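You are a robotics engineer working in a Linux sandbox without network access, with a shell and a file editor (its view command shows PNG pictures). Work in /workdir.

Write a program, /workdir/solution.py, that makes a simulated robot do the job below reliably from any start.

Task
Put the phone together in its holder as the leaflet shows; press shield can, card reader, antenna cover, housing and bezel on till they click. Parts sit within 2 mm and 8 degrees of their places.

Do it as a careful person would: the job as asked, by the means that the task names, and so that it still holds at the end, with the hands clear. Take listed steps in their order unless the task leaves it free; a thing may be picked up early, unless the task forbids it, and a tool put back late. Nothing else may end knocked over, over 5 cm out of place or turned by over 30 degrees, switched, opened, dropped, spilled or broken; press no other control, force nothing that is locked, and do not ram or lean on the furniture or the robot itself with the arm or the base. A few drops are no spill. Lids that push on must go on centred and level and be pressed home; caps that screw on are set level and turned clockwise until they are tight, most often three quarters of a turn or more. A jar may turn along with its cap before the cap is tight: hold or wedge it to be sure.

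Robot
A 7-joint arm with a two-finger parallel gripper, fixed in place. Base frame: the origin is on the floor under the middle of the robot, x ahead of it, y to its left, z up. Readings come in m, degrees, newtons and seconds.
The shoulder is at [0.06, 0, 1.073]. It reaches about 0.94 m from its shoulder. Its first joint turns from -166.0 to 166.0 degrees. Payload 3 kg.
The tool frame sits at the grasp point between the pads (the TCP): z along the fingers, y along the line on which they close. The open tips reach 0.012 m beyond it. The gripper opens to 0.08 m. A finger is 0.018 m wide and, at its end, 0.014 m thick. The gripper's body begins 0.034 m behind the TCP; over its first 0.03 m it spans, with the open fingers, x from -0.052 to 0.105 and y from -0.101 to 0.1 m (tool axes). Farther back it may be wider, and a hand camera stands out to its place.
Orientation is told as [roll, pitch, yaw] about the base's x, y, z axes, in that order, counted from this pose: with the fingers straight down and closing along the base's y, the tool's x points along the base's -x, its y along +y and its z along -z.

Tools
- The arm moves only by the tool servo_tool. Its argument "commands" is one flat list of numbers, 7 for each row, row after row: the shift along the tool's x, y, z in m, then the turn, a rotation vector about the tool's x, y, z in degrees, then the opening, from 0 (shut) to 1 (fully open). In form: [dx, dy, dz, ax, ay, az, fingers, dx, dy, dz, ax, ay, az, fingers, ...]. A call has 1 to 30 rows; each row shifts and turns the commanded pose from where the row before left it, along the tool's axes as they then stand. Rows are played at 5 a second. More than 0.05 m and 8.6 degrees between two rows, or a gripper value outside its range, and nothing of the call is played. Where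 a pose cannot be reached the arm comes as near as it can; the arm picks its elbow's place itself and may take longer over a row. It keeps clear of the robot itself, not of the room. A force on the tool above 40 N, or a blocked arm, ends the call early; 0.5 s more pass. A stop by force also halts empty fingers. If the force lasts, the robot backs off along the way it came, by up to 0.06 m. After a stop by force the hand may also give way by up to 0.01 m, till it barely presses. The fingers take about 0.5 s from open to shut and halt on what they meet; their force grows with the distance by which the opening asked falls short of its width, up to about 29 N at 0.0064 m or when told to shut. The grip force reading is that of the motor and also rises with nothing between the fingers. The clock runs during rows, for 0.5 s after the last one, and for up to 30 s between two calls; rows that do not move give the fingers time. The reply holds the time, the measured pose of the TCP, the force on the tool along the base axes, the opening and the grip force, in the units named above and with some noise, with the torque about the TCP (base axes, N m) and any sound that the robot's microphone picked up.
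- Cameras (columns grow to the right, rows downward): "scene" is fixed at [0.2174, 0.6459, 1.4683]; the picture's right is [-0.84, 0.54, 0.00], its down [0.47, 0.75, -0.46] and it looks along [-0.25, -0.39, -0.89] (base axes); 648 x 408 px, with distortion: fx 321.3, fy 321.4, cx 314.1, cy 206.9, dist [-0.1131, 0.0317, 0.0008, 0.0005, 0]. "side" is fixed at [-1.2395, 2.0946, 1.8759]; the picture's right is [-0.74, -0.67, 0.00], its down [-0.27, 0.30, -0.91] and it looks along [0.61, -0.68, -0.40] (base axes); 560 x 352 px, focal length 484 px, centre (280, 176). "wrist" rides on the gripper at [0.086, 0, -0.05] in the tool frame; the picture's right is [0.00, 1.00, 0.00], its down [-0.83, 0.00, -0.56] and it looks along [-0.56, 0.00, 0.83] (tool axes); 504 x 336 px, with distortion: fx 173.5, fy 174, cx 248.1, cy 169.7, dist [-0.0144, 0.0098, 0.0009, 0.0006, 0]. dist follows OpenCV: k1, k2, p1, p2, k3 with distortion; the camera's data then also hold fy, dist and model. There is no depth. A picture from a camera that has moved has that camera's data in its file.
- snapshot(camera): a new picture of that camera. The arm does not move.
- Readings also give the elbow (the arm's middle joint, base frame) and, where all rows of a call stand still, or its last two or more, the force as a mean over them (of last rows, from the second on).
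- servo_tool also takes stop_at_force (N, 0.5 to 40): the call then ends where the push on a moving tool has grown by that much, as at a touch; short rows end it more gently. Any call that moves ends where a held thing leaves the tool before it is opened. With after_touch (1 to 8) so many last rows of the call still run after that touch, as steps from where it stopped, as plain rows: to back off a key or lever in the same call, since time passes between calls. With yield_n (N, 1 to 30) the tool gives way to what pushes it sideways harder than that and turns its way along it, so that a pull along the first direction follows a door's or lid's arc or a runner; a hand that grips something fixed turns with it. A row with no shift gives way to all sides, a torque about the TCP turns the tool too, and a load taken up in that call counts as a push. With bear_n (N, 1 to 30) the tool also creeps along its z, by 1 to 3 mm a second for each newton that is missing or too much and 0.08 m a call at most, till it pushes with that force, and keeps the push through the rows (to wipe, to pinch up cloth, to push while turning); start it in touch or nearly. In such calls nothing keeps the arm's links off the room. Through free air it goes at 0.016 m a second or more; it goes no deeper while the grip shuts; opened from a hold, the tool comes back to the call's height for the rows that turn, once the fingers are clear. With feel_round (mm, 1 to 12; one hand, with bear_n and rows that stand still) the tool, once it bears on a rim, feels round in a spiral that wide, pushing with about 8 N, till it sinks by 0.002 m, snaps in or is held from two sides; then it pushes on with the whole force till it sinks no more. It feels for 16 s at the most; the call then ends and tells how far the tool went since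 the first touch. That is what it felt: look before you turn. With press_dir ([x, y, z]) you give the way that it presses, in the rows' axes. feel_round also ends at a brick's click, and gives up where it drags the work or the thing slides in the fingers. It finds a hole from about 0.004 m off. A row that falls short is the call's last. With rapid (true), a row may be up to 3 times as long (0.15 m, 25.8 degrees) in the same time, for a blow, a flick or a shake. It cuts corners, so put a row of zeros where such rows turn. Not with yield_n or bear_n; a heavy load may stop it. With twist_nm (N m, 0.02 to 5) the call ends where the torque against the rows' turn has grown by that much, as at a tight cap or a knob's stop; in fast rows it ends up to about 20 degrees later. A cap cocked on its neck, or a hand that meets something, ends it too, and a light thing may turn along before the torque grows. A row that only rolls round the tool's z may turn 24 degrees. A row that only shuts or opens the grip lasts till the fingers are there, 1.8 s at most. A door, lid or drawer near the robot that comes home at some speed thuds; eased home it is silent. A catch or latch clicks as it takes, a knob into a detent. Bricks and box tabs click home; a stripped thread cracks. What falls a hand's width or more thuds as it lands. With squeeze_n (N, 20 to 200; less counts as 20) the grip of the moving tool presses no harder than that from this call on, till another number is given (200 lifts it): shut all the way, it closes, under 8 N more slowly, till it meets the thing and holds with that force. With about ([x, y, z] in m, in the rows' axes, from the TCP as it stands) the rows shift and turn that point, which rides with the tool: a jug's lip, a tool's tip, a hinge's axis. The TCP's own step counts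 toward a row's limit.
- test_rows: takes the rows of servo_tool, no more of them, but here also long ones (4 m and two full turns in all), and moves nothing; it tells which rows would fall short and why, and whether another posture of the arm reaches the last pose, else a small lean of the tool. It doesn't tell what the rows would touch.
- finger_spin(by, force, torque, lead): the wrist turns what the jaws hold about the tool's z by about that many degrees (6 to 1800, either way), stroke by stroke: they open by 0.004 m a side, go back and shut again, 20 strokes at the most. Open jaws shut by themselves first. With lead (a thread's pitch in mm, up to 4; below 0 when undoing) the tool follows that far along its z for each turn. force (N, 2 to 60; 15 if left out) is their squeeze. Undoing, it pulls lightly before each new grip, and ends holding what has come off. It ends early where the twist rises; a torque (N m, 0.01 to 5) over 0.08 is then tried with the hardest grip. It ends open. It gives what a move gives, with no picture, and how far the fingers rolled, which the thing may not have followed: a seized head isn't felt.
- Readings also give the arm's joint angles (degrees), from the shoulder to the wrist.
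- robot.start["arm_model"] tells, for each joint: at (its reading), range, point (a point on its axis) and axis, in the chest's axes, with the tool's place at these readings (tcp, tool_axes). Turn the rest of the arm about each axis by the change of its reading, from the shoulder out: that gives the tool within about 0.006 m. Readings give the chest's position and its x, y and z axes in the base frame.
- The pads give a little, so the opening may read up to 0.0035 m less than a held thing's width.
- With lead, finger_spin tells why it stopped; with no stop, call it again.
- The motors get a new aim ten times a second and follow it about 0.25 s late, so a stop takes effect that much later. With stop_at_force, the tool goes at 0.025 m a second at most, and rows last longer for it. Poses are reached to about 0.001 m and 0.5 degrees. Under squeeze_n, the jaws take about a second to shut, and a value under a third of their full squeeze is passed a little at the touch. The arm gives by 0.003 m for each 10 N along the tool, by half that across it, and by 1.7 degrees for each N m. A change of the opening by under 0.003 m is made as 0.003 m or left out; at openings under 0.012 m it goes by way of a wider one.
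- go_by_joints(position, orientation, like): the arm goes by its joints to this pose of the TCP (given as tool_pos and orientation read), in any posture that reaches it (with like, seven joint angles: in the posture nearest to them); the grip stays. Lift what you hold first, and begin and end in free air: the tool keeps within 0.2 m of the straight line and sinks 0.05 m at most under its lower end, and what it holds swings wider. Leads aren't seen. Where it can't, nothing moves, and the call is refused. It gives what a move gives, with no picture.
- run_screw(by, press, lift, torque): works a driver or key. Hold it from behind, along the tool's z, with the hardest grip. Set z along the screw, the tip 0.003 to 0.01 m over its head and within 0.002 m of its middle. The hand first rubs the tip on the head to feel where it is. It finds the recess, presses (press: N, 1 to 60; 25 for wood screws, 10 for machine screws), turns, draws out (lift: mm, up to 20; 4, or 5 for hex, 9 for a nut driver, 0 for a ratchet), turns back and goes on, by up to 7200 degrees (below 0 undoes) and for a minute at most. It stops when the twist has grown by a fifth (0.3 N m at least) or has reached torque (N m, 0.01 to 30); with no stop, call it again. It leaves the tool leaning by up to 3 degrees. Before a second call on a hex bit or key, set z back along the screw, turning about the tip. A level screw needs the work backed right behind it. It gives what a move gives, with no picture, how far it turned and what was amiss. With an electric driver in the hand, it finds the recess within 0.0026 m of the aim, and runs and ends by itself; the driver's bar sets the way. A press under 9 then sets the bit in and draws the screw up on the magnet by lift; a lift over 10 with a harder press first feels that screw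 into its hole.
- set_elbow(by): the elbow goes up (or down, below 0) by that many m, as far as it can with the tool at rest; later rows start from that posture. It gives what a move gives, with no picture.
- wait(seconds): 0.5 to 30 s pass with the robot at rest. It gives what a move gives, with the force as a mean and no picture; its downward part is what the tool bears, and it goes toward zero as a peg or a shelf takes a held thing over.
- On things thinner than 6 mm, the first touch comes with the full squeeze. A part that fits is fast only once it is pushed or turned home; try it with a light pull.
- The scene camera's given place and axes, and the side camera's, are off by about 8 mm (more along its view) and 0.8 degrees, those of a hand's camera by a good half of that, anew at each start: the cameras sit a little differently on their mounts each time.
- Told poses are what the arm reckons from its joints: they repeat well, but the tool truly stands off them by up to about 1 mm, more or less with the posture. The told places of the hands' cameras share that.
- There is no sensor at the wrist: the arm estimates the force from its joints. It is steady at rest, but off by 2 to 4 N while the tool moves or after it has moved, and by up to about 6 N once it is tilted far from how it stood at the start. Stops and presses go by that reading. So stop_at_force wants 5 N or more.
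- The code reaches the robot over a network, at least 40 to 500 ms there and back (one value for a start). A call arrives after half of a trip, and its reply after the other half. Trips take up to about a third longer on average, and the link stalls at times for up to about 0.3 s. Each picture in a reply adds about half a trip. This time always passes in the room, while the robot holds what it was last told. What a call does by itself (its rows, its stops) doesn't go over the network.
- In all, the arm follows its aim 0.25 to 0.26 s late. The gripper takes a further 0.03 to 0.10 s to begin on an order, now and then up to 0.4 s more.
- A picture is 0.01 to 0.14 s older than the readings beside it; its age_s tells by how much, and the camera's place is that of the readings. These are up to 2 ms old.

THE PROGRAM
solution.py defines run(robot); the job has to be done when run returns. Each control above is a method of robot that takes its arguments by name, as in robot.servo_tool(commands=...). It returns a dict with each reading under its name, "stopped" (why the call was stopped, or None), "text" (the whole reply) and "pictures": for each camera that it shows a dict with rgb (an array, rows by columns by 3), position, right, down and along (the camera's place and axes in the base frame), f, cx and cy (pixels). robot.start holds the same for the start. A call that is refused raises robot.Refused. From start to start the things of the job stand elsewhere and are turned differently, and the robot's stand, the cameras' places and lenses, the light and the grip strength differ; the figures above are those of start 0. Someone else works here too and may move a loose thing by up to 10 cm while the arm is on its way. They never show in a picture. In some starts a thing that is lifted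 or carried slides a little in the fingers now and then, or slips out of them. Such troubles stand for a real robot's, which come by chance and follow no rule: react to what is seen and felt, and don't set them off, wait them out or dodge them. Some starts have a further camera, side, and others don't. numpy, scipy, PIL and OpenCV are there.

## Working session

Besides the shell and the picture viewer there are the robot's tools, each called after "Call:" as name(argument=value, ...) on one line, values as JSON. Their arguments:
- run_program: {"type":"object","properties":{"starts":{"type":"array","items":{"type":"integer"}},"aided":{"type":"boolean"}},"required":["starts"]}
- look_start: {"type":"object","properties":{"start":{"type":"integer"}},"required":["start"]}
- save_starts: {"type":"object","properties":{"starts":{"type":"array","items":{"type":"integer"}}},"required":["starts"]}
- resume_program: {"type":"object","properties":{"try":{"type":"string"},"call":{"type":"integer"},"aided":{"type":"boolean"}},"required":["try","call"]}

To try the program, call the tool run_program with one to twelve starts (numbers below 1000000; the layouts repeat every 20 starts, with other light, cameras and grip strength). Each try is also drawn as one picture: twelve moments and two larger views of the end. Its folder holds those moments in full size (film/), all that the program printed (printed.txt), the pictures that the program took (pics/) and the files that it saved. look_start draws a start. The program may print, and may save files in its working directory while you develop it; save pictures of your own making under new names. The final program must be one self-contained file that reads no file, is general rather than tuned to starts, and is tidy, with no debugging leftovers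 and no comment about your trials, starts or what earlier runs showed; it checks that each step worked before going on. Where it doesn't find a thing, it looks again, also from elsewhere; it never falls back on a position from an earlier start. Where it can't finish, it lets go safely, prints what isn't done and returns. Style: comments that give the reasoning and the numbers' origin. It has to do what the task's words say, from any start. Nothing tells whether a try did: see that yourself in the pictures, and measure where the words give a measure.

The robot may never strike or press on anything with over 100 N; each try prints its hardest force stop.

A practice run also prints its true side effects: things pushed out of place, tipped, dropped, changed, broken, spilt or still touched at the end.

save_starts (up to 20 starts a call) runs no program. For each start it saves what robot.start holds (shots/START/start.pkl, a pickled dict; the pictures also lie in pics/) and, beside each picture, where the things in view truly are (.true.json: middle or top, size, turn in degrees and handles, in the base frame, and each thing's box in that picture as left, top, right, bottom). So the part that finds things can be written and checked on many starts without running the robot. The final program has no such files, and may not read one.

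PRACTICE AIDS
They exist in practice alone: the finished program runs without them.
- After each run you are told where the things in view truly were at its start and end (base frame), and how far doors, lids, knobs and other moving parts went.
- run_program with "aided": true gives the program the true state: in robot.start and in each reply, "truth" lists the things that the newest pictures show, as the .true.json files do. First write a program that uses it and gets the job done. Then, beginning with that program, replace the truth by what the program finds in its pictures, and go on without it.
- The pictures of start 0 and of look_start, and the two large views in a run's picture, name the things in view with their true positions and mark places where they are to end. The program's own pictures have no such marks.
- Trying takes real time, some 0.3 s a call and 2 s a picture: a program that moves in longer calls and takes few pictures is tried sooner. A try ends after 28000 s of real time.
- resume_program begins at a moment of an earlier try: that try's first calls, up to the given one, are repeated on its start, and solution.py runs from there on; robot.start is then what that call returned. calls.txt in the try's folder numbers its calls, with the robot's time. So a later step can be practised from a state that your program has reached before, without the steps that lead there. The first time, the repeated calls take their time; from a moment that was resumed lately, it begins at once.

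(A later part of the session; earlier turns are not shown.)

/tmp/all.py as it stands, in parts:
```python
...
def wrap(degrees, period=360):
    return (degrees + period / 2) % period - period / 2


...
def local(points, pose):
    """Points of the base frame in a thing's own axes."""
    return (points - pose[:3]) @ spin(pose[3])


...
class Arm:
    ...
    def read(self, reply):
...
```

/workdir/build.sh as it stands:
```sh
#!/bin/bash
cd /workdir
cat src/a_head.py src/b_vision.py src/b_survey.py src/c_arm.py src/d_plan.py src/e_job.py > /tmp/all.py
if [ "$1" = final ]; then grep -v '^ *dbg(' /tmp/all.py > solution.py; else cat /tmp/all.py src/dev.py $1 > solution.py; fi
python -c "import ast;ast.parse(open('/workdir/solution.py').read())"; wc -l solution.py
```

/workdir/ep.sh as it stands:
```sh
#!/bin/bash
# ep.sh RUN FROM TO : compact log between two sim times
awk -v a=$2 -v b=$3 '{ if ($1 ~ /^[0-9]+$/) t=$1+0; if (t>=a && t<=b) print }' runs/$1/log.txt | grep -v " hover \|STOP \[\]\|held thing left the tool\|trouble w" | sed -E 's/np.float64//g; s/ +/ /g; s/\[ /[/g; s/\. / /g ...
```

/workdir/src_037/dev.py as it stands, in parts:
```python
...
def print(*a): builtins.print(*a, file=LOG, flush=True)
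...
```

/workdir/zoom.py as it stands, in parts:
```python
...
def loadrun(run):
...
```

Call:
run_program(starts=[341,342,343,344,345,346,347,348,351,353,357,358], aided=true)

```text
start 341: the program ran to its end; ended at 1794 s after 911 calls; force stops 1, the hardest at 40 N; side effects: none; picture: runs/038_start341/film.png
truly, at the start (base frame, m): main camera middle [0.429, 0.52, 0.751], turned -125.0 degrees; small camera middle [0.361, 0.528, 0.751], turned 106.0 degrees; earpiece middle [0.402, 0.484, 0.75], turned 92.0 degrees; loudspeaker middle [0.203, 0.482, 0.75], turned -54.0 degrees; charging port middle [0.398, 0.593, 0.749], turned 81.0 degrees; haptic motor middle [0.346, 0.564, 0.75], turned 30.0 degrees; main board middle [0.151, 0.525, 0.75], turned 140.0 degrees; pouch battery middle [0.23, 0.694, 0.751], turned -9.0 degrees; shield can middle [0.291, 0.395, 0.749], turned -16.0 degrees; card reader middle [0.302, 0.483, 0.749], turned 48.0 degrees; antenna cover middle [0.129, 0.597, 0.749], turned -45.0 degrees; back housing middle [0.12, 0.707, 0.754], turned -45.0 degrees; camera bezel middle [0.364, 0.435, 0.75], turned -91.0 degrees; phone frame middle [0.251, 0.576, 0.774], turned -45.0 degrees; work tray middle [0.251, 0.576, 0.756], turned -45.0 degrees
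truly, at the end (base frame, m): pouch battery middle [0.244, 0.57, 0.778], turned -45.0 degrees; back housing middle [0.251, 0.577, 0.779], turned -45.0 degrees; camera bezel middle [0.282, 0.62, 0.787], turned -45.0 degrees; phone frame middle [0.251, 0.577, 0.774], turned -45.0 degrees; work tray middle [0.251, 0.576, 0.756], turned -45.0 degrees; phone leaflet middle [0.539, 0.719, 0.873], turned -34.0 degrees
END 2638 s real 1794.2 s sim 912 calls

start 342: the program ran to its end; ended at 2075 s after 987 calls; force stops 0; side effects: none; picture: runs/038_start342/film.png
truly, at the start (base frame, m): main camera middle [0.64, 0.084, 0.751], turned 59.0 degrees; earpiece middle [0.427, 0.033, 0.75], turned -98.0 degrees; loudspeaker middle [0.435, 0.075, 0.75], turned -139.0 degrees; charging port middle [0.596, 0.113, 0.749], turned 25.0 degrees; haptic motor middle [0.418, 0.122, 0.75], turned -176.0 degrees; main board middle [0.61, 0.357, 0.75], turned -20.0 degrees; pouch battery middle [0.592, 0.263, 0.751], turned 8.0 degrees; shield can middle [0.638, 0.18, 0.749], turned -179.0 degrees; card reader middle [0.553, 0.091, 0.749], turned -172.0 degrees; antenna cover middle [0.519, 0.292, 0.749], turned -153.0 degrees; back housing middle [0.501, 0.363, 0.754], turned 94.0 degrees; camera bezel middle [0.653, 0.036, 0.75], turned -169.0 degrees; phone frame middle [0.535, 0.18, 0.774], turned -90.0 degrees; work tray middle [0.535, 0.18, 0.756], turned -90.0 degrees
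truly, at the end (base frame, m): pouch battery middle [0.526, 0.18, 0.778], turned -90.0 degrees; back housing middle [0.535, 0.181, 0.779], turned -90.0 degrees; camera bezel middle [0.588, 0.19, 0.787], turned -90.0 degrees; phone frame middle [0.535, 0.181, 0.774], turned -90.0 degrees; work tray middle [0.535, 0.18, 0.756], turned -90.0 degrees; phone leaflet middle [0.811, 0.121, 0.873], turned -91.0 degrees
END 2479 s real 2074.6 s sim 988 calls

start 343: the program ran to its end; ended at 1553 s after 786 calls; force stops 0; side effects: none; picture: runs/038_start343/film.png
truly, at the start (base frame, m): main camera middle [0.646, -0.065, 0.751], turned 127.0 degrees; small camera middle [0.571, -0.016, 0.751], turned -141.0 degrees; earpiece middle [0.654, 0.083, 0.75], turned -90.0 degrees; loudspeaker middle [0.432, 0.019, 0.75], turned -58.0 degrees; charging port middle [0.542, -0.113, 0.749], turned 88.0 degrees; haptic motor middle [0.64, 0.197, 0.75], turned 14.0 degrees; main board middle [0.509, 0.157, 0.75], turned -54.0 degrees; pouch battery middle [0.595, 0.181, 0.751], turned -90.0 degrees; shield can middle [0.519, 0.013, 0.749], turned 70.0 degrees; card reader middle [0.434, -0.111, 0.749], turned 43.0 degrees; antenna cover middle [0.463, 0.181, 0.749], turned -90.0 degrees; back housing middle [0.535, 0.265, 0.754], turned -90.0 degrees; camera bezel middle [0.447, -0.036, 0.75], turned 77.0 degrees; phone frame middle [0.535, 0.08, 0.774], turned -90.0 degrees; work tray middle [0.535, 0.08, 0.756], turned -90.0 degrees
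truly, at the end (base frame, m): back housing middle [0.535, 0.08, 0.779], turned -90.0 degrees; camera bezel middle [0.588, 0.089, 0.787], turned -90.0 degrees; phone frame middle [0.535, 0.08, 0.774], turned -90.0 degrees; work tray middle [0.535, 0.08, 0.756], turned -90.0 degrees; phone leaflet middle [0.818, -0.045, 0.873], turned -80.0 degrees
END 1789 s real 1552.5 s sim 787 calls

start 344: the program ran to its end; ended at 3202 s after 1284 calls; force stops 1, the hardest at 40 N; side effects: none; picture: runs/038_start344/film.png
truly, at the start (base frame, m): main camera middle [0.421, 0.401, 0.751], turned -43.0 degrees; small camera middle [0.496, 0.629, 0.751], turned 108.0 degrees; earpiece middle [0.6, 0.464, 0.75], turned -51.0 degrees; loudspeaker middle [0.561, 0.567, 0.75], turned -141.0 degrees; charging port middle [0.549, 0.507, 0.749], turned -135.0 degrees; haptic motor middle [0.57, 0.448, 0.75], turned -78.0 degrees; main board middle [0.316, 0.521, 0.75], turned 34.0 degrees; pouch battery middle [0.427, 0.591, 0.751], turned 134.0 degrees; shield can middle [0.499, 0.433, 0.749], turned -72.0 degrees; card reader middle [0.532, 0.332, 0.749], turned -60.0 degrees; antenna cover middle [0.26, 0.555, 0.749], turned -150.0 degrees; back housing middle [0.332, 0.636, 0.754], turned -45.0 degrees; camera bezel middle [0.589, 0.535, 0.75], turned -103.0 degrees
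truly, at the end (base frame, m): main camera middle [0.489, 0.554, 0.778], turned 45.0 degrees; small camera middle [0.5, 0.543, 0.778], turned -135.0 degrees; earpiece middle [0.512, 0.532, 0.777], turned 135.0 degrees; loudspeaker middle [0.419, 0.482, 0.777], turned -45.0 degrees; charging port middle [0.433, 0.469, 0.776], turned -45.0 degrees; main board middle [0.486, 0.528, 0.777], turned -45.0 degrees; pouch battery middle [0.569, 0.453, 0.751], turned 134.0 degrees; shield can middle [0.479, 0.535, 0.78], turned -45.0 degrees; card reader middle [0.496, 0.518, 0.78], turned -46.0 degrees; antenna cover middle [0.429, 0.471, 0.782], turned 135.0 degrees; back housing middle [0.332, 0.637, 0.754], turned -45.0 degrees; camera bezel middle [0.589, 0.535, 0.75], turned -103.0 degrees; phone frame middle [0.464, 0.506, 0.774], turned -45.0 degrees; work tray middle [0.463, 0.506, 0.756], turned -45.0 degrees; phone leaflet middle [0.692, 0.722, 0.873], turned -47.0 degrees
END 4320 s real 3201.3 s sim 1285 calls

start 345: the program ran to its end; ended at 2259 s after 971 calls; force stops 0; side effects: none; picture: runs/038_start345/film.png
truly, at the start (base frame, m): main camera middle [0.453, 0.528, 0.751], turned -128.0 degrees; small camera middle [0.507, 0.469, 0.751], turned 39.0 degrees; earpiece middle [0.556, 0.567, 0.75], turned 27.0 degrees; loudspeaker middle [0.501, 0.536, 0.75], turned 90.0 degrees; charging port middle [0.388, 0.48, 0.749], turned -151.0 degrees; haptic motor middle [0.425, 0.487, 0.75], turned 28.0 degrees; main board middle [0.288, 0.664, 0.75], turned -144.0 degrees; pouch battery middle [0.328, 0.725, 0.751], turned -45.0 degrees; shield can middle [0.359, 0.511, 0.749], turned -121.0 degrees; card reader middle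 [0.442, 0.666, 0.749], turned 132.0 degrees; antenna cover middle [0.158, 0.654, 0.749], turned -156.0 degrees; back housing middle [0.226, 0.742, 0.754], turned -45.0 degrees; camera bezel middle [0.435, 0.441, 0.75], turned 59.0 degrees; phone frame middle [0.357, 0.612, 0.774], turned -45.0 degrees; work tray middle [0.357, 0.612, 0.756], turned -45.0 degrees
truly, at the end (base frame, m): main camera middle [0.383, 0.661, 0.778], turned -135.0 degrees; small camera middle [0.394, 0.65, 0.778], turned 135.0 degrees; earpiece middle [0.405, 0.638, 0.777], turned -45.0 degrees; loudspeaker middle [0.313, 0.588, 0.777], turned -45.0 degrees; charging port middle [0.326, 0.575, 0.776], turned -45.0 degrees; haptic motor middle [0.335, 0.566, 0.777], turned 135.0 degrees; main board middle [0.38, 0.634, 0.777], turned -44.0 degrees; pouch battery middle [0.351, 0.606, 0.778], turned -45.0 degrees; shield can middle [0.373, 0.641, 0.78], turned 135.0 degrees; card reader middle [0.39, 0.624, 0.78], turned 135.0 degrees; antenna cover middle [0.323, 0.578, 0.782], turned -45.0 degrees; back housing middle [0.296, 0.686, 0.754], turned -47.0 degrees; camera bezel middle [0.435, 0.441, 0.75], turned 59.0 degrees; phone frame middle [0.357, 0.612, 0.774], turned -45.0 degrees; work tray middle [0.357, 0.612, 0.756], turned -45.0 degrees; phone leaflet middle [0.465, 0.876, 0.873], turned -50.0 degrees
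END 4017 s real 2258.6 s sim 972 calls

start 346: the program ran to its end; ended at 2810 s after 1344 calls; force stops 1, the hardest at 40 N; side effects: none; picture: runs/038_start346/film.png
truly, at the start (base frame, m): main camera middle [0.309, 0.815, 0.751], turned 119.0 degrees; small camera middle [0.278, 0.838, 0.751], turned 142.0 degrees; earpiece middle [0.449, 0.554, 0.75], turned -129.0 degrees; loudspeaker middle [0.41, 0.506, 0.75], turned -68.0 degrees; charging port middle [0.349, 0.548, 0.749], turned -127.0 degrees; haptic motor middle [0.491, 0.535, 0.75], turned 62.0 degrees; main board middle [0.249, 0.686, 0.75], turned 21.0 degrees; pouch battery middle [0.293, 0.761, 0.751], turned -45.0 degrees; shield can middle [0.289, 0.529, 0.749], turned -45.0 degrees; card reader middle [0.376, 0.453, 0.749], turned -64.0 degrees; antenna cover middle [0.206, 0.636, 0.749], turned -92.0 degrees; back housing middle [0.128, 0.713, 0.754], turned -14.0 degrees; camera bezel middle [0.521, 0.613, 0.75], turned 130.0 degrees; phone frame middle [0.322, 0.647, 0.774], turned -45.0 degrees; work tray middle [0.322, 0.647, 0.756], turned -45.0 degrees
truly, at the end (base frame, m): back housing middle [0.322, 0.648, 0.779], turned -45.0 degrees; camera bezel middle [0.353, 0.691, 0.787], turned -44.0 degrees; phone frame middle [0.322, 0.648, 0.774], turned -45.0 degrees; work tray middle [0.322, 0.647, 0.756], turned -45.0 degrees; phone leaflet middle [0.541, 0.843, 0.873], turned -36.0 degrees
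truly, parts that move: postal box front wall turns from 90 (shut) to 0 (open) degrees: -0 at the start, -0 to -0 on the way, -0 at the end
END 3811 s real 2810.2 s sim 1345 calls

start 347: the program ran to its end; ended at 2079 s after 1029 calls; force stops 2, the hardest at 40 N; side effects: none; picture: runs/038_start347/film.png
truly, at the start (base frame, m): main camera middle [0.481, 0.464, 0.751], turned -8.0 degrees; small camera middle [0.361, 0.511, 0.751], turned -116.0 degrees; earpiece middle [0.281, 0.594, 0.75], turned 47.0 degrees; loudspeaker middle [0.594, 0.587, 0.75], turned -125.0 degrees; charging port middle [0.632, 0.566, 0.749], turned -13.0 degrees; haptic motor middle [0.527, 0.628, 0.75], turned -155.0 degrees; main board middle [0.346, 0.672, 0.75], turned -45.0 degrees; pouch battery middle [0.387, 0.713, 0.751], turned 149.0 degrees; shield can middle [0.457, 0.54, 0.749], turned -114.0 degrees; card reader middle [0.559, 0.547, 0.749], turned -23.0 degrees; antenna cover middle [0.322, 0.558, 0.749], turned 151.0 degrees; back housing middle [0.297, 0.742, 0.754], turned -45.0 degrees; camera bezel middle [0.568, 0.466, 0.75], turned 57.0 degrees; phone frame middle [0.428, 0.612, 0.774], turned -45.0 degrees; work tray middle [0.428, 0.612, 0.756], turned -45.0 degrees
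truly, at the end (base frame, m): back housing middle [0.428, 0.612, 0.779], turned -45.0 degrees; camera bezel middle [0.459, 0.656, 0.787], turned -45.0 degrees; phone frame middle [0.428, 0.612, 0.774], turned -45.0 degrees; work tray middle [0.428, 0.612, 0.756], turned -45.0 degrees; phone leaflet middle [0.664, 0.782, 0.873], turned -33.0 degrees
END 2950 s real 2078.5 s sim 1030 calls

start 348: the program ran to its end; ended at 3202 s after 1007 calls; force stops 0; side effects: ph back is still touched; picture: runs/038_start348/film.png
truly, at the start (base frame, m): main camera middle [0.587, 0.426, 0.751], turned 122.0 degrees; small camera middle [0.485, 0.389, 0.751], turned -84.0 degrees; earpiece middle [0.554, 0.431, 0.75], turned 50.0 degrees; loudspeaker middle [0.435, 0.37, 0.75], turned 28.0 degrees; charging port middle [0.407, 0.409, 0.749], turned -137.0 degrees; haptic motor middle [0.631, 0.494, 0.75], turned 176.0 degrees; main board middle [0.381, 0.566, 0.75], turned -45.0 degrees; pouch battery middle [0.434, 0.619, 0.751], turned -45.0 degrees; shield can middle [0.552, 0.297, 0.749], turned -66.0 degrees; card reader middle [0.535, 0.399, 0.749], turned -33.0 degrees; antenna cover middle [0.349, 0.462, 0.749], turned 175.0 degrees; back housing middle [0.332, 0.636, 0.754], turned -45.0 degrees; camera bezel middle [0.576, 0.368, 0.75], turned -160.0 degrees; phone frame middle [0.463, 0.506, 0.774], turned -45.0 degrees
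truly, at the end (base frame, m): main camera middle [0.489, 0.554, 0.778], turned 135.0 degrees; small camera middle [0.5, 0.543, 0.778], turned -45.0 degrees; earpiece middle [0.512, 0.532, 0.777], turned -45.0 degrees; loudspeaker middle [0.419, 0.482, 0.777], turned 136.0 degrees; charging port middle [0.432, 0.469, 0.776], turned -45.0 degrees; haptic motor middle [0.441, 0.459, 0.777], turned -46.0 degrees; main board middle [0.381, 0.566, 0.75], turned -45.0 degrees; pouch battery middle [0.434, 0.619, 0.751], turned -45.0 degrees; shield can middle [0.552, 0.297, 0.749], turned -66.0 degrees; card reader middle [0.535, 0.399, 0.749], turned -33.0 degrees; antenna cover middle [0.35, 0.463, 0.749], turned 176.0 degrees; back housing middle [0.333, 0.637, 0.754], turned -45.0 degrees; camera bezel middle [0.576, 0.368, 0.75], turned -160.0 degrees; phone frame middle [0.463, 0.506, 0.774], turned -45.0 degrees; work tray middle [0.463, 0.506, 0.756], turned -45.0 degrees; phone leaflet middle [0.658, 0.727, 0.873], turned -34.0 degrees
END 5609 s real 3201.6 s sim 1008 calls

start 351: the program ran to its end; ended at 2505 s after 1218 calls; force stops 2, the hardest at 42 N; side effects: none; picture: runs/038_start351/film.png
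truly, at the start (base frame, m): main camera middle [0.59, 0.455, 0.751], turned -111.0 degrees; small camera middle [0.672, 0.521, 0.751], turned -62.0 degrees; earpiece middle [0.527, 0.426, 0.75], turned -103.0 degrees; loudspeaker middle [0.569, 0.407, 0.75], turned -139.0 degrees; charging port middle [0.556, 0.466, 0.749], turned 128.0 degrees; haptic motor middle [0.677, 0.485, 0.75], turned 47.0 degrees; main board middle [0.303, 0.592, 0.75], turned 98.0 degrees; pouch battery middle [0.472, 0.643, 0.751], turned 132.0 degrees; shield can middle [0.522, 0.354, 0.749], turned 13.0 degrees; card reader middle [0.614, 0.578, 0.749], turned 89.0 degrees; antenna cover middle [0.427, 0.581, 0.749], turned 103.0 degrees; back housing middle [0.368, 0.672, 0.754], turned -45.0 degrees; camera bezel middle [0.65, 0.418, 0.75], turned -114.0 degrees; phone frame middle [0.499, 0.541, 0.774], turned -45.0 degrees; work tray middle [0.499, 0.541, 0.756], turned -45.0 degrees
truly, at the end (base frame, m): main board middle [0.521, 0.564, 0.777], turned -45.0 degrees; pouch battery middle [0.492, 0.535, 0.778], turned -45.0 degrees; back housing middle [0.499, 0.542, 0.779], turned -45.0 degrees; camera bezel middle [0.53, 0.585, 0.787], turned -45.0 degrees; phone frame middle [0.499, 0.542, 0.774], turned -45.0 degrees; work tray middle [0.499, 0.541, 0.756], turned -45.0 degrees; phone leaflet middle [0.774, 0.674, 0.873], turned -37.0 degrees
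END 3311 s real 2505.2 s sim 1219 calls

start 353: the program ran to its end; ended at 2561 s after 1133 calls; force stops 1, the hardest at 40 N; side effects: none; picture: runs/038_start353/film.png
truly, at the start (base frame, m): main camera middle [0.637, 0.347, 0.751], turned 147.0 degrees; earpiece middle [0.592, 0.315, 0.75], turned -83.0 degrees; loudspeaker middle [0.699, 0.431, 0.75], turned -61.0 degrees; charging port middle [0.59, 0.395, 0.749], turned -69.0 degrees; haptic motor middle [0.717, 0.362, 0.75], turned 40.0 degrees; main board middle [0.508, 0.525, 0.75], turned 96.0 degrees; pouch battery middle [0.54, 0.584, 0.751], turned -45.0 degrees; shield can middle [0.529, 0.365, 0.749], turned 171.0 degrees; card reader middle [0.623, 0.265, 0.749], turned -148.0 degrees; antenna cover middle [0.447, 0.491, 0.749], turned -45.0 degrees; back housing middle [0.438, 0.601, 0.754], turned -45.0 degrees; camera bezel middle [0.661, 0.291, 0.75], turned -45.0 degrees
truly, at the end (base frame, m): back housing middle [0.57, 0.471, 0.779], turned -45.0 degrees; camera bezel middle [0.601, 0.514, 0.787], turned -45.0 degrees; phone frame middle [0.57, 0.471, 0.774], turned -45.0 degrees; work tray middle [0.569, 0.47, 0.756], turned -45.0 degrees; phone leaflet middle [0.764, 0.723, 0.873], turned -43.0 degrees; eyepiece middle [0.746, 0.583, 0.457], turned 135.0 degrees
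END 3340 s real 2560.7 s sim 1134 calls

start 357: the program ran to its end; ended at 2971 s after 1291 calls; force stops 1, the hardest at 40 N; side effects: none; picture: runs/038_start357/film.png
truly, at the start (base frame, m): main camera middle [0.355, 0.366, 0.751], turned 78.0 degrees; small camera middle [0.281, 0.378, 0.751], turned -154.0 degrees; earpiece middle [0.437, 0.296, 0.75], turned 79.0 degrees; loudspeaker middle [0.38, 0.31, 0.75], turned -135.0 degrees; charging port middle [0.453, 0.539, 0.749], turned -131.0 degrees; haptic motor middle [0.433, 0.376, 0.75], turned 179.0 degrees; main board middle [0.178, 0.492, 0.75], turned 124.0 degrees; pouch battery middle [0.328, 0.584, 0.751], turned -45.0 degrees; shield can middle [0.525, 0.445, 0.749], turned 25.0 degrees; card reader middle [0.455, 0.407, 0.749], turned 28.0 degrees; antenna cover middle [0.284, 0.486, 0.749], turned -150.0 degrees; back housing middle [0.226, 0.601, 0.754], turned -45.0 degrees; camera bezel middle [0.421, 0.573, 0.75], turned -45.0 degrees; phone frame middle [0.357, 0.47, 0.774], turned -45.0 degrees; work tray middle [0.357, 0.47, 0.756], turned -45.0 degrees
truly, at the end (base frame, m): pouch battery middle [0.351, 0.464, 0.778], turned -45.0 degrees; back housing middle [0.357, 0.471, 0.779], turned -45.0 degrees; camera bezel middle [0.388, 0.514, 0.787], turned -45.0 degrees; phone frame middle [0.357, 0.471, 0.774], turned -45.0 degrees; work tray middle [0.357, 0.47, 0.756], turned -45.0 degrees; phone leaflet middle [0.628, 0.603, 0.873], turned -33.0 degrees
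END 3513 s real 2970.1 s sim 1292 calls

start 358: the program ran to its end; ended at 2826 s after 1242 calls; force stops 1, the hardest at 40 N; side effects: none; picture: runs/038_start358/film.png
truly, at the start (base frame, m): main camera middle [0.469, 0.494, 0.751], turned -61.0 degrees; small camera middle [0.279, 0.753, 0.751], turned -140.0 degrees; earpiece middle [0.363, 0.677, 0.75], turned -58.0 degrees; loudspeaker middle [0.521, 0.523, 0.75], turned 108.0 degrees; charging port middle [0.404, 0.642, 0.749], turned 32.0 degrees; haptic motor middle [0.339, 0.423, 0.75], turned 16.0 degrees; main board middle [0.26, 0.622, 0.75], turned 31.0 degrees; pouch battery middle [0.293, 0.69, 0.751], turned -45.0 degrees; shield can middle [0.263, 0.486, 0.749], turned 96.0 degrees; card reader middle [0.399, 0.376, 0.749], turned 124.0 degrees; antenna cover middle [0.17, 0.578, 0.749], turned -112.0 degrees; back housing middle [0.182, 0.679, 0.754], turned -44.0 degrees; camera bezel middle [0.459, 0.532, 0.75], turned -134.0 degrees; phone frame middle [0.322, 0.576, 0.774], turned -45.0 degrees; work tray middle [0.322, 0.576, 0.756], turned -45.0 degrees
truly, at the end (base frame, m): back housing middle [0.322, 0.577, 0.779], turned -45.0 degrees; camera bezel middle [0.352, 0.621, 0.787], turned -44.0 degrees; phone frame middle [0.322, 0.577, 0.774], turned -45.0 degrees; work tray middle [0.322, 0.577, 0.756], turned -45.0 degrees; phone leaflet middle [0.578, 0.736, 0.873], turned -54.0 degrees
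END 3998 s real 2825.6 s sim 1243 calls
```

```bash
cd /workdir; ./build.sh final; for d in runs/038*; do echo ${d: -3} $(grep -c " chaos " $d/log.txt) $(grep " chaos " $d/log.txt | tail -1 | cut -c1-50) $(grep FINAL $d/log.txt | cut -c1-150) $(grep -c Traceback $d/log.txt) $(grep -h "Stopped" $d/log.txt | cut -c1-60); done
```

```text
1478 solution.py
341 5 1667 836 p166 chaos CAMERA BEZEL main FINAL 13 [] 0
342 5 1247 595 p131 chaos ANTENNA COVER main FINAL 13 [] 0
343 2 707 340 p65 chaos ANTENNA COVER main FINAL 13 [] 0
344 8 3003 1189 p268 chaos CARD READER main FINAL 10 [] 0
345 3 1174 603 p107 chaos BACK HOUSING main FINAL 11 [] 0 Stopped: the back housing would not go in. Not fitted: back
346 7 2631 1245 p282 chaos CAMERA BEZEL main FINAL 13 [] 0
347 4 905 447 p103 chaos LOUDSPEAKER main FINAL 13 [] 0
348 2 703 338 p89 chaos HAPTIC MOTOR down FINAL 5 [] 0
351 9 2368 1136 p255 chaos CAMERA BEZEL main FINAL 13 [] 0
353 5 2341 1019 p214 chaos BACK HOUSING main FINAL 13 [] 0
357 7 2371 1038 p210 chaos POUCH BATTERY main FINAL 13 [] 0
358 6 1957 919 p189 chaos BACK HOUSING main FINAL 13 [] 0
```

```bash
cd /workdir && ./ep.sh 038_start345 1150 2300 | head -70
```

```text
1153 p106 top -0.2
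1167 p107 pick BACK HOUSING like 2.37 t90 s0 l0 g4 0 [-0.4 -0.2 -0.2] -0 t0 floor 0.1
1172 p107 grip w 59.5 lead 2.8 
1174 p107 chaos BACK HOUSING main
1191 p109 follow [0 -0.2 0 ] [-0.3 0.2 17.8] -0 t0
1224 p123 srv [] low [('housing', 0.56)]
1240 p124 inspect housing up/-30 [59 130] like 1.42 at [-64 -1 0] true [-64 -1 -0] t25
1277 p124 pick BACK HOUSING like 1.42 t270 s0 l0 g4 None [0.5 0 -0.2] -0 t25 floor 34.5
1284 p124 grip w 0.5 lead 0.2 
housing: the fingers are empty
1295 p126 follow [0.1 0.4 -0.1] [-0.1 -0.1 17.8] 0 t0
1329 p140 srv [] low [('housing', 0.63)]
1343 p141 inspect housing up/-30 [59 130] like 1.16 at [-70 -2 0] true [-70 -1 -0] t20
1387 p141 feel -12.2 29.9
1400 p141 pick BACK HOUSING like 1.16 t90 s0 l0 g4 None [-0.8 0.1 -0.2] -0 t20 floor 34.5
1407 p141 grip w 0.0 lead 0.7 
housing: the fingers are empty
1417 p143 follow [-0.2 -0.2 0.1] [-0.1 0.2 17.8] -0 t0
1450 p157 srv [] low [('housing', 0.63)]
1466 p158 inspect housing up/-30 [59 130] like 1.13 at [-70 -1 0] true [-71 -1 -0] t20
1511 p158 feel -12.7 29.4
1532 p158 slid [-34.8 9.3 0 ]
1549 p160 follow [0.1 0 -0.1] [-0.2 0.1 17.8] 0 t0
1592 p162 inspect housing over/30 [59 130] like 0.65 at [-88 -7 32] true [-71 -1 -0] t20
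1648 p162 feel -46.2 27.4
1665 p162 pick BACK HOUSING like 0.65 t90 s0 l0 g4 None [16 6.4 -31.7] -0 t19 floor 1.0
1672 p162 grip w 0.8 lead 0.6 
housing: the fingers are empty
1682 p164 follow [0 0 0.1] [-0.2 0.1 17.8] -0 t0
1715 p178 srv [] low [('housing', 0.7)]
1729 p179 inspect housing up/-30 [59 130] like 1.19 at [-74 -1 0] true [-74 -1 -0] t19
1774 p179 feel -13.5 28.6
1784 p179 pick BACK HOUSING like 1.19 t270 s0 l0 g4 None [-0.5 0.2 -0.2] 0 t19 floor 29.6
1791 p179 grip w 0.0 lead 0.1 
housing: the fingers are empty
1801 p181 follow [0 0.2 -0 ] [-0 -0 17.8] -0 t0
1833 p195 srv [] low []
1887 p196 feel 0.1 14.1
1902 p196 slid [-17 17 0]
1919 p198 follow [0 -0.1 -0 ] [-0.1 0 17.8] -0 t0
1999 p200 feel 0.0 14.0
2013 p200 slid [-6.2 23.2 0 ]
2023 p202 follow [-0.1 0.1 -0 ] [0.1 0 17.8] -0 t0
2057 p203 feel -0.2 13.8
 TOUCH again 13.7 0.1
2070 p203 pick BACK HOUSING like 1.33 t270 s70 l0 g2 None [1.9 0.4 -0.2] 3 t0 floor 0.1
2077 p203 grip w 0.0 lead 0.6 
housing: the fingers are empty
2088 p205 follow [0.1 0.1 0.1] [0.1 -0.1 17.8] -0 t0
2120 p219 srv [] low []
2173 p220 feel 0.0 14.0
2186 p220 slid [-8.5 8.5 0 ]
2202 p222 follow [-0.1 -0.1 0 ] [0.1 0 17.8] -0 t0
2242 p223 feel -0.1 13.9
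2255 p223 slid [-8.5 8.5 0 ]
Stopped: the housing would not go in Not fitted: housing, bezel
FINAL 11 []
```

```bash
cd /workdir && ./ep.sh 038_start348 680 1500 | head -60
```

```text
689 p89 pick HAPTIC MOTOR like 1.73 t0 s3.5 l0 g4 0 [-0.2 0.5 -1.2] 0 t0 floor 0.1
694 p89 grip w 17.1 lead 2.8 
703 p89 chaos HAPTIC MOTOR down
716 p91 follow [-0.1 -0.2 -0 ] [-0.2 0.9 16.8] 0 t0
750 p105 srv ['motor'] low []
750 p105 try motor up [9 18] like -1.00 at [20 -47 30] true [18 -47 26] t0
783 p106 inspect motor up [9 18] like 1.49 at [18 -48 28] true [18 -47 26] t0
799 p106 feel 1.6 -0.3
799 p106 try motor up [9 18] like 1.42 at [18 -48 28] true [18 -47 26] t0
833 p107 inspect motor up [9 18] like 1.81 at [18 -49 28] true [18 -47 26] t0
854 p107 feel 1.6 -0.3
854 p107 try motor up/50 [10 18] like 0.29 at [-17 -48 28] true [18 -47 26] t0
868 p109 inspect motor up [9 18] like 0.56 at [-12 -50 32] true [18 -47 26] t0
907 p109 feel -2.1 -0.5
907 p109 try motor up/30 [11 18] like 0.24 at [6 -54 24] true [18 -47 26] t0
911 p110 inspect motor up [9 18] like 1.85 at [18 -49 28] true [18 -47 26] t0
924 p110 feel 1.5 -0.4
924 p110 try motor up/50 [10 18] like 0.22 at [-28 -27 18] true [18 -47 26] t0
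947 p112 inspect motor up/50 [10 18] like 0.40 at [-15 -41 28] true [18 -47 26] t0
947 p112 try motor up/30 [11 18] like 0.15 at [33 -22 18] true [18 -47 26] t0
985 p114 inspect motor up [9 18] like 0.44 at [24 -34 28] true [18 -47 26] t0
985 p114 try motor up/30 [11 18] like 0.14 at [6 -39 28] true [18 -47 26] t0
1014 p115 inspect motor up [9 18] like 1.83 at [18 -48 28] true [18 -47 26] t0
1025 p115 feel 1.7 -0.2
1025 p115 try motor up/50 [10 18] like 0.61 at [179 -111 -7] true [18 -47 26] t0
1034 p117 inspect motor over [18 6] like 0.53 at [179 -109 0] true [18 -47 26] t0
1058 p117 feel -9.2 -0.2
1058 p117 try motor up/50 [10 18] like 0.54 at [209 -112 -7] true [18 -47 26] t0
1071 p119 inspect motor over [9 18] like 0.59 at [209 -107 0] true [18 -47 26] t0
1098 p119 feel -1.3 -0.2
1098 p119 try motor up/50 [10 18] like 0.37 at [194 -112 -7] true [18 -47 26] t0
1115 p121 inspect motor over [18 6] like 0.53 at [181 -109 0] true [18 -47 26] t0
1144 p121 feel -9.2 -0.2
1144 p121 try motor up/50 [10 18] like 0.31 at [218 -105 -7] true [18 -47 26] t0
1157 p123 inspect motor over [9 18] like 0.57 at [209 -106 0] true [18 -47 26] t0
1188 p123 feel -5.8 -0.3
1188 p123 try motor up/50 [10 18] like 0.29 at [170 -106 -7] true [18 -47 26] t0
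1198 p125 inspect motor over [9 18] like 0.50 at [178 -106 0] true [18 -47 26] t0
1217 p125 feel -5.8 -0.3
1217 p125 try motor up/30 [11 18] like 0.21 at [204 -103 0] true [18 -47 26] t0
1227 p127 inspect motor over [9 18] like 0.56 at [209 -106 0] true [18 -47 26] t0
1253 p127 feel -1.5 -0.4
motor: it is nowhere to be seen
1263 p129 follow [0 0.2 -0.1] [0.7 1.4 16.8] 0 t0
1297 p143 srv ['motor'] low []
1297 p143 try motor up [9 18] like 1.50 at [18 -48 28] true [18 -47 26] t0
1330 p144 inspect motor up [9 18] like 1.52 at [18 -48 28] true [18 -47 26] t0
1346 p144 feel 1.6 -0.3
1346 p144 try motor up/50 [9 16] like 0.21 at [-9 -58 18] true [18 -47 26] t0
1360 p146 inspect motor up [9 18] like 0.52 at [-12 -47 32] true [18 -47 26] t0
1400 p146 feel -1.9 -0.3
1400 p146 try motor up [9 18] like 0.66 at [126 -24 4] true [18 -47 26] t0
1403 p147 inspect motor up [9 18] like 0.91 at [124 -26 4] true [18 -47 26] t0
1415 p147 feel -4.9 -0.1
1415 p147 try motor over [18 6] like 0.95 at [-188 57 14] true [18 -47 26] t0
1427 p149 inspect motor over [18 6] like 1.87 at [-199 62 14] true [18 -47 26] t0
1450 p149 feel -9.0 0.0
1450 p149 try motor up [9 18] like 0.13 at [26 -31 24] true [18 -47 26] t0
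1459 p150 inspect motor up/30 [9 18] like 1.26 at [19 -47 32] true [18 -47 26] t0
1473 p150 pick HAPTIC MOTOR like 1.26 t90 s0 l0 g4 None [0.4 0.3 -5.7] 179 t0 floor 3.9
```

```bash
cd /workdir && cat > tr2.py <<'EOF'
import sys; a=sys.argv[1:]; sys.argv=['x']
exec(open('zoom.py').read().split("if __name__")[0])
S,V,fr,leaf=loadrun(a[0]); last=None
for i,s in enumerate(S):
    if i+1<int(a[2]): continue
    t=[v for k,v in s['truth'].items() if a[1] in k][0]
    q=(tuple(np.round(local(np.array(t['centre'])*1000,fr)).astype(int).tolist()),int(wrap(t['yaw']-fr[3])),int(t['tilt']))
    if q!=last: print(i+1,q,end=' | ')
    last=q
print()
EOF
python tr2.py 038_start345 housing 120; ./ep.sh 038_start344 0 3300 | grep "chaos\|: \|slid\|turned" | cut -c1-60 | tr '\n' ';'; echo; grep -c slid runs/038*/log.txt
```

```text
120 ((-64, -1, 19), 0, 25) | 125 ((-70, -1, 17), 0, 20) | 142 ((-71, -1, 17), 0, 20) | 163 ((-74, -1, 16), 0, 19) | 180 ((-81, -1, 7), -2, 0) | 197 ((-85, 0, 7), -2, 0) | 201 ((-90, 2, 7), -2, 0) | 204 ((-89, 9, 7), -2, 0) | 221 ((-93, 10, 7), -2, 0) | 
223 p29 chaos MAIN CAMERA main;512 p56 chaos EARPIECE main;earpiece: it is nowhere to be seen;1381 p120 chaos CHARGING PORT main;1613 p142 turned w 11.1;1764 p150 chaos LOUDSPEAKER main;loudspeaker: a finger met something beside it;2074 p188 turned w 17.2;2186 p193 chaos HAPTIC MOTOR main;2384 p215 chaos ANTENNA COVER main; STOP ['stopped in row 4: the force on the tool passed its l;2615 p237 chaos MAIN BOARD main;3003 p268 chaos CARD READER main; if STATE['clock'] > STATE.get('cap', 4000): raise RuntimeEr;RuntimeError: dev time cap;
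runs/038_start341/log.txt:0
runs/038_start342/log.txt:0
runs/038_start343/log.txt:0
runs/038_start344/log.txt:0
runs/038_start345/log.txt:5
runs/038_start346/log.txt:1
runs/038_start347/log.txt:1
runs/038_start348/log.txt:0
runs/038_start351/log.txt:0
runs/038_start353/log.txt:1
runs/038_start357/log.txt:0
runs/038_start358/log.txt:3
```

```bash
cd /workdir && for r in 038_start346 038_start347 038_start353 038_start358; do ./ep.sh $r 0 4000 | grep -B2 -A3 " slid " | grep -v follow | cut -c1-110; echo; done; ./ep.sh 038_start344 510 1400 | grep -v "feel\|follow" | cut -c1-100 | head -16
```

```text
2176 p257 inspect shield can up [27 19] like 2.08 at [1 3 28] true [2 2 27] t0
2192 p257 feel -1.0 4.4
2208 p257 slid [-11.6 -3.1 0 ]
2228 p260 inspect shield can up [27 19] like 1.74 at [-4 -5 28] true [-4 -6 27] t0
2241 p260 feel -1.0 4.4

1248 p157 inspect loudspeaker over [20 6] like 0.64 at [78 -2 0] true [71 -7 0] t166
1279 p157 feel -8.7 9.3
1291 p157 slid [11.6 3.1 0 ]
1316 p161 inspect loudspeaker over [18 20] like 0.92 at [75 -2 0] true [72 -3 0] t180
1331 p161 feel -0.2 5.3

1008 p112 inspect port up [12 18] like 1.37 at [41 -44 18] true [41 -43 18] t0
1042 p112 feel 0.2 4.7
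1059 p112 slid [33.9 -33.9 0 ]
1077 p116 inspect port over [18 5] like 0.77 at [75 -49 0] true [56 -46 -0] t90
1095 p116 feel -11.9 0.1

2273 p239 srv [] low []
2327 p240 feel -0.1 13.9
2342 p240 slid [-23.2 6.1 0 ]
2396 p243 feel 0.0 14.0
2411 p243 slid [-6.3 23.2 0 ]
2457 p246 feel 0.0 14.0
2469 p246 pick BACK HOUSING like 2.30 t90 s70 l0 g2 None [0 -0.7 -0.2] -0 t0 floor 0.0
--
2527 p262 srv [] low []
2582 p263 feel 0.0 14.0
2597 p263 slid [-3.1 11.6 0 ]
2657 p266 feel -0.1 13.9
2670 p266 pick BACK HOUSING like 2.21 t270 s65 l12 g2 None [0.2 -0.2 -0.2] -1 t0 floor 0.1

510 p56 grip w 8.8 lead 2.4 
512 p56 chaos EARPIECE main
568 p72 srv [] low []
617 p73 try earpiece up [16 10] like -1.00 at [-27 -5 30] true [173 3 -0] t0
634 p75 inspect earpiece over [16 6] like 0.78 at [-43 -17 18] true [173 3 -0] t0
668 p75 try earpiece up [16 10] like 2.40 at [119 82 0] true [173 3 -0] t0
706 p77 inspect earpiece over [16 6] like 0.06 at [122 95 0] true [173 3 -0] t0
706 p77 try earpiece up/30 [17 10] like 0.33 at [-15 53 28] true [173 3 -0] t0
730 p79 inspect earpiece over [16 6] like 1.41 at [-22 51 32] true [173 3 -0] t0
775 p79 try earpiece up/30 [16 12] like 0.28 at [21 31 24] true [173 3 -0] t0
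787 p81 inspect earpiece over [16 6] like 1.25 at [19 44 28] true [173 3 -0] t0
822 p81 try earpiece up [16 10] like 0.73 at [-118 -106 7] true [173 3 -0] t0
826 p82 inspect earpiece up [16 10] like 1.23 at [-120 -105 7] true [173 3 -0] t0
843 p82 try earpiece up/30 [16 12] like 0.20 at [-3 45 32] true [173 3 -0] t0
857 p84 inspect earpiece over [16 6] like 1.04 at [-16 46 32] true [173 3 -0] t0
896 p84 try earpiece up/30 [17 10] like 0.15 at [-13 67 18] true [173 3 -0] t0
```

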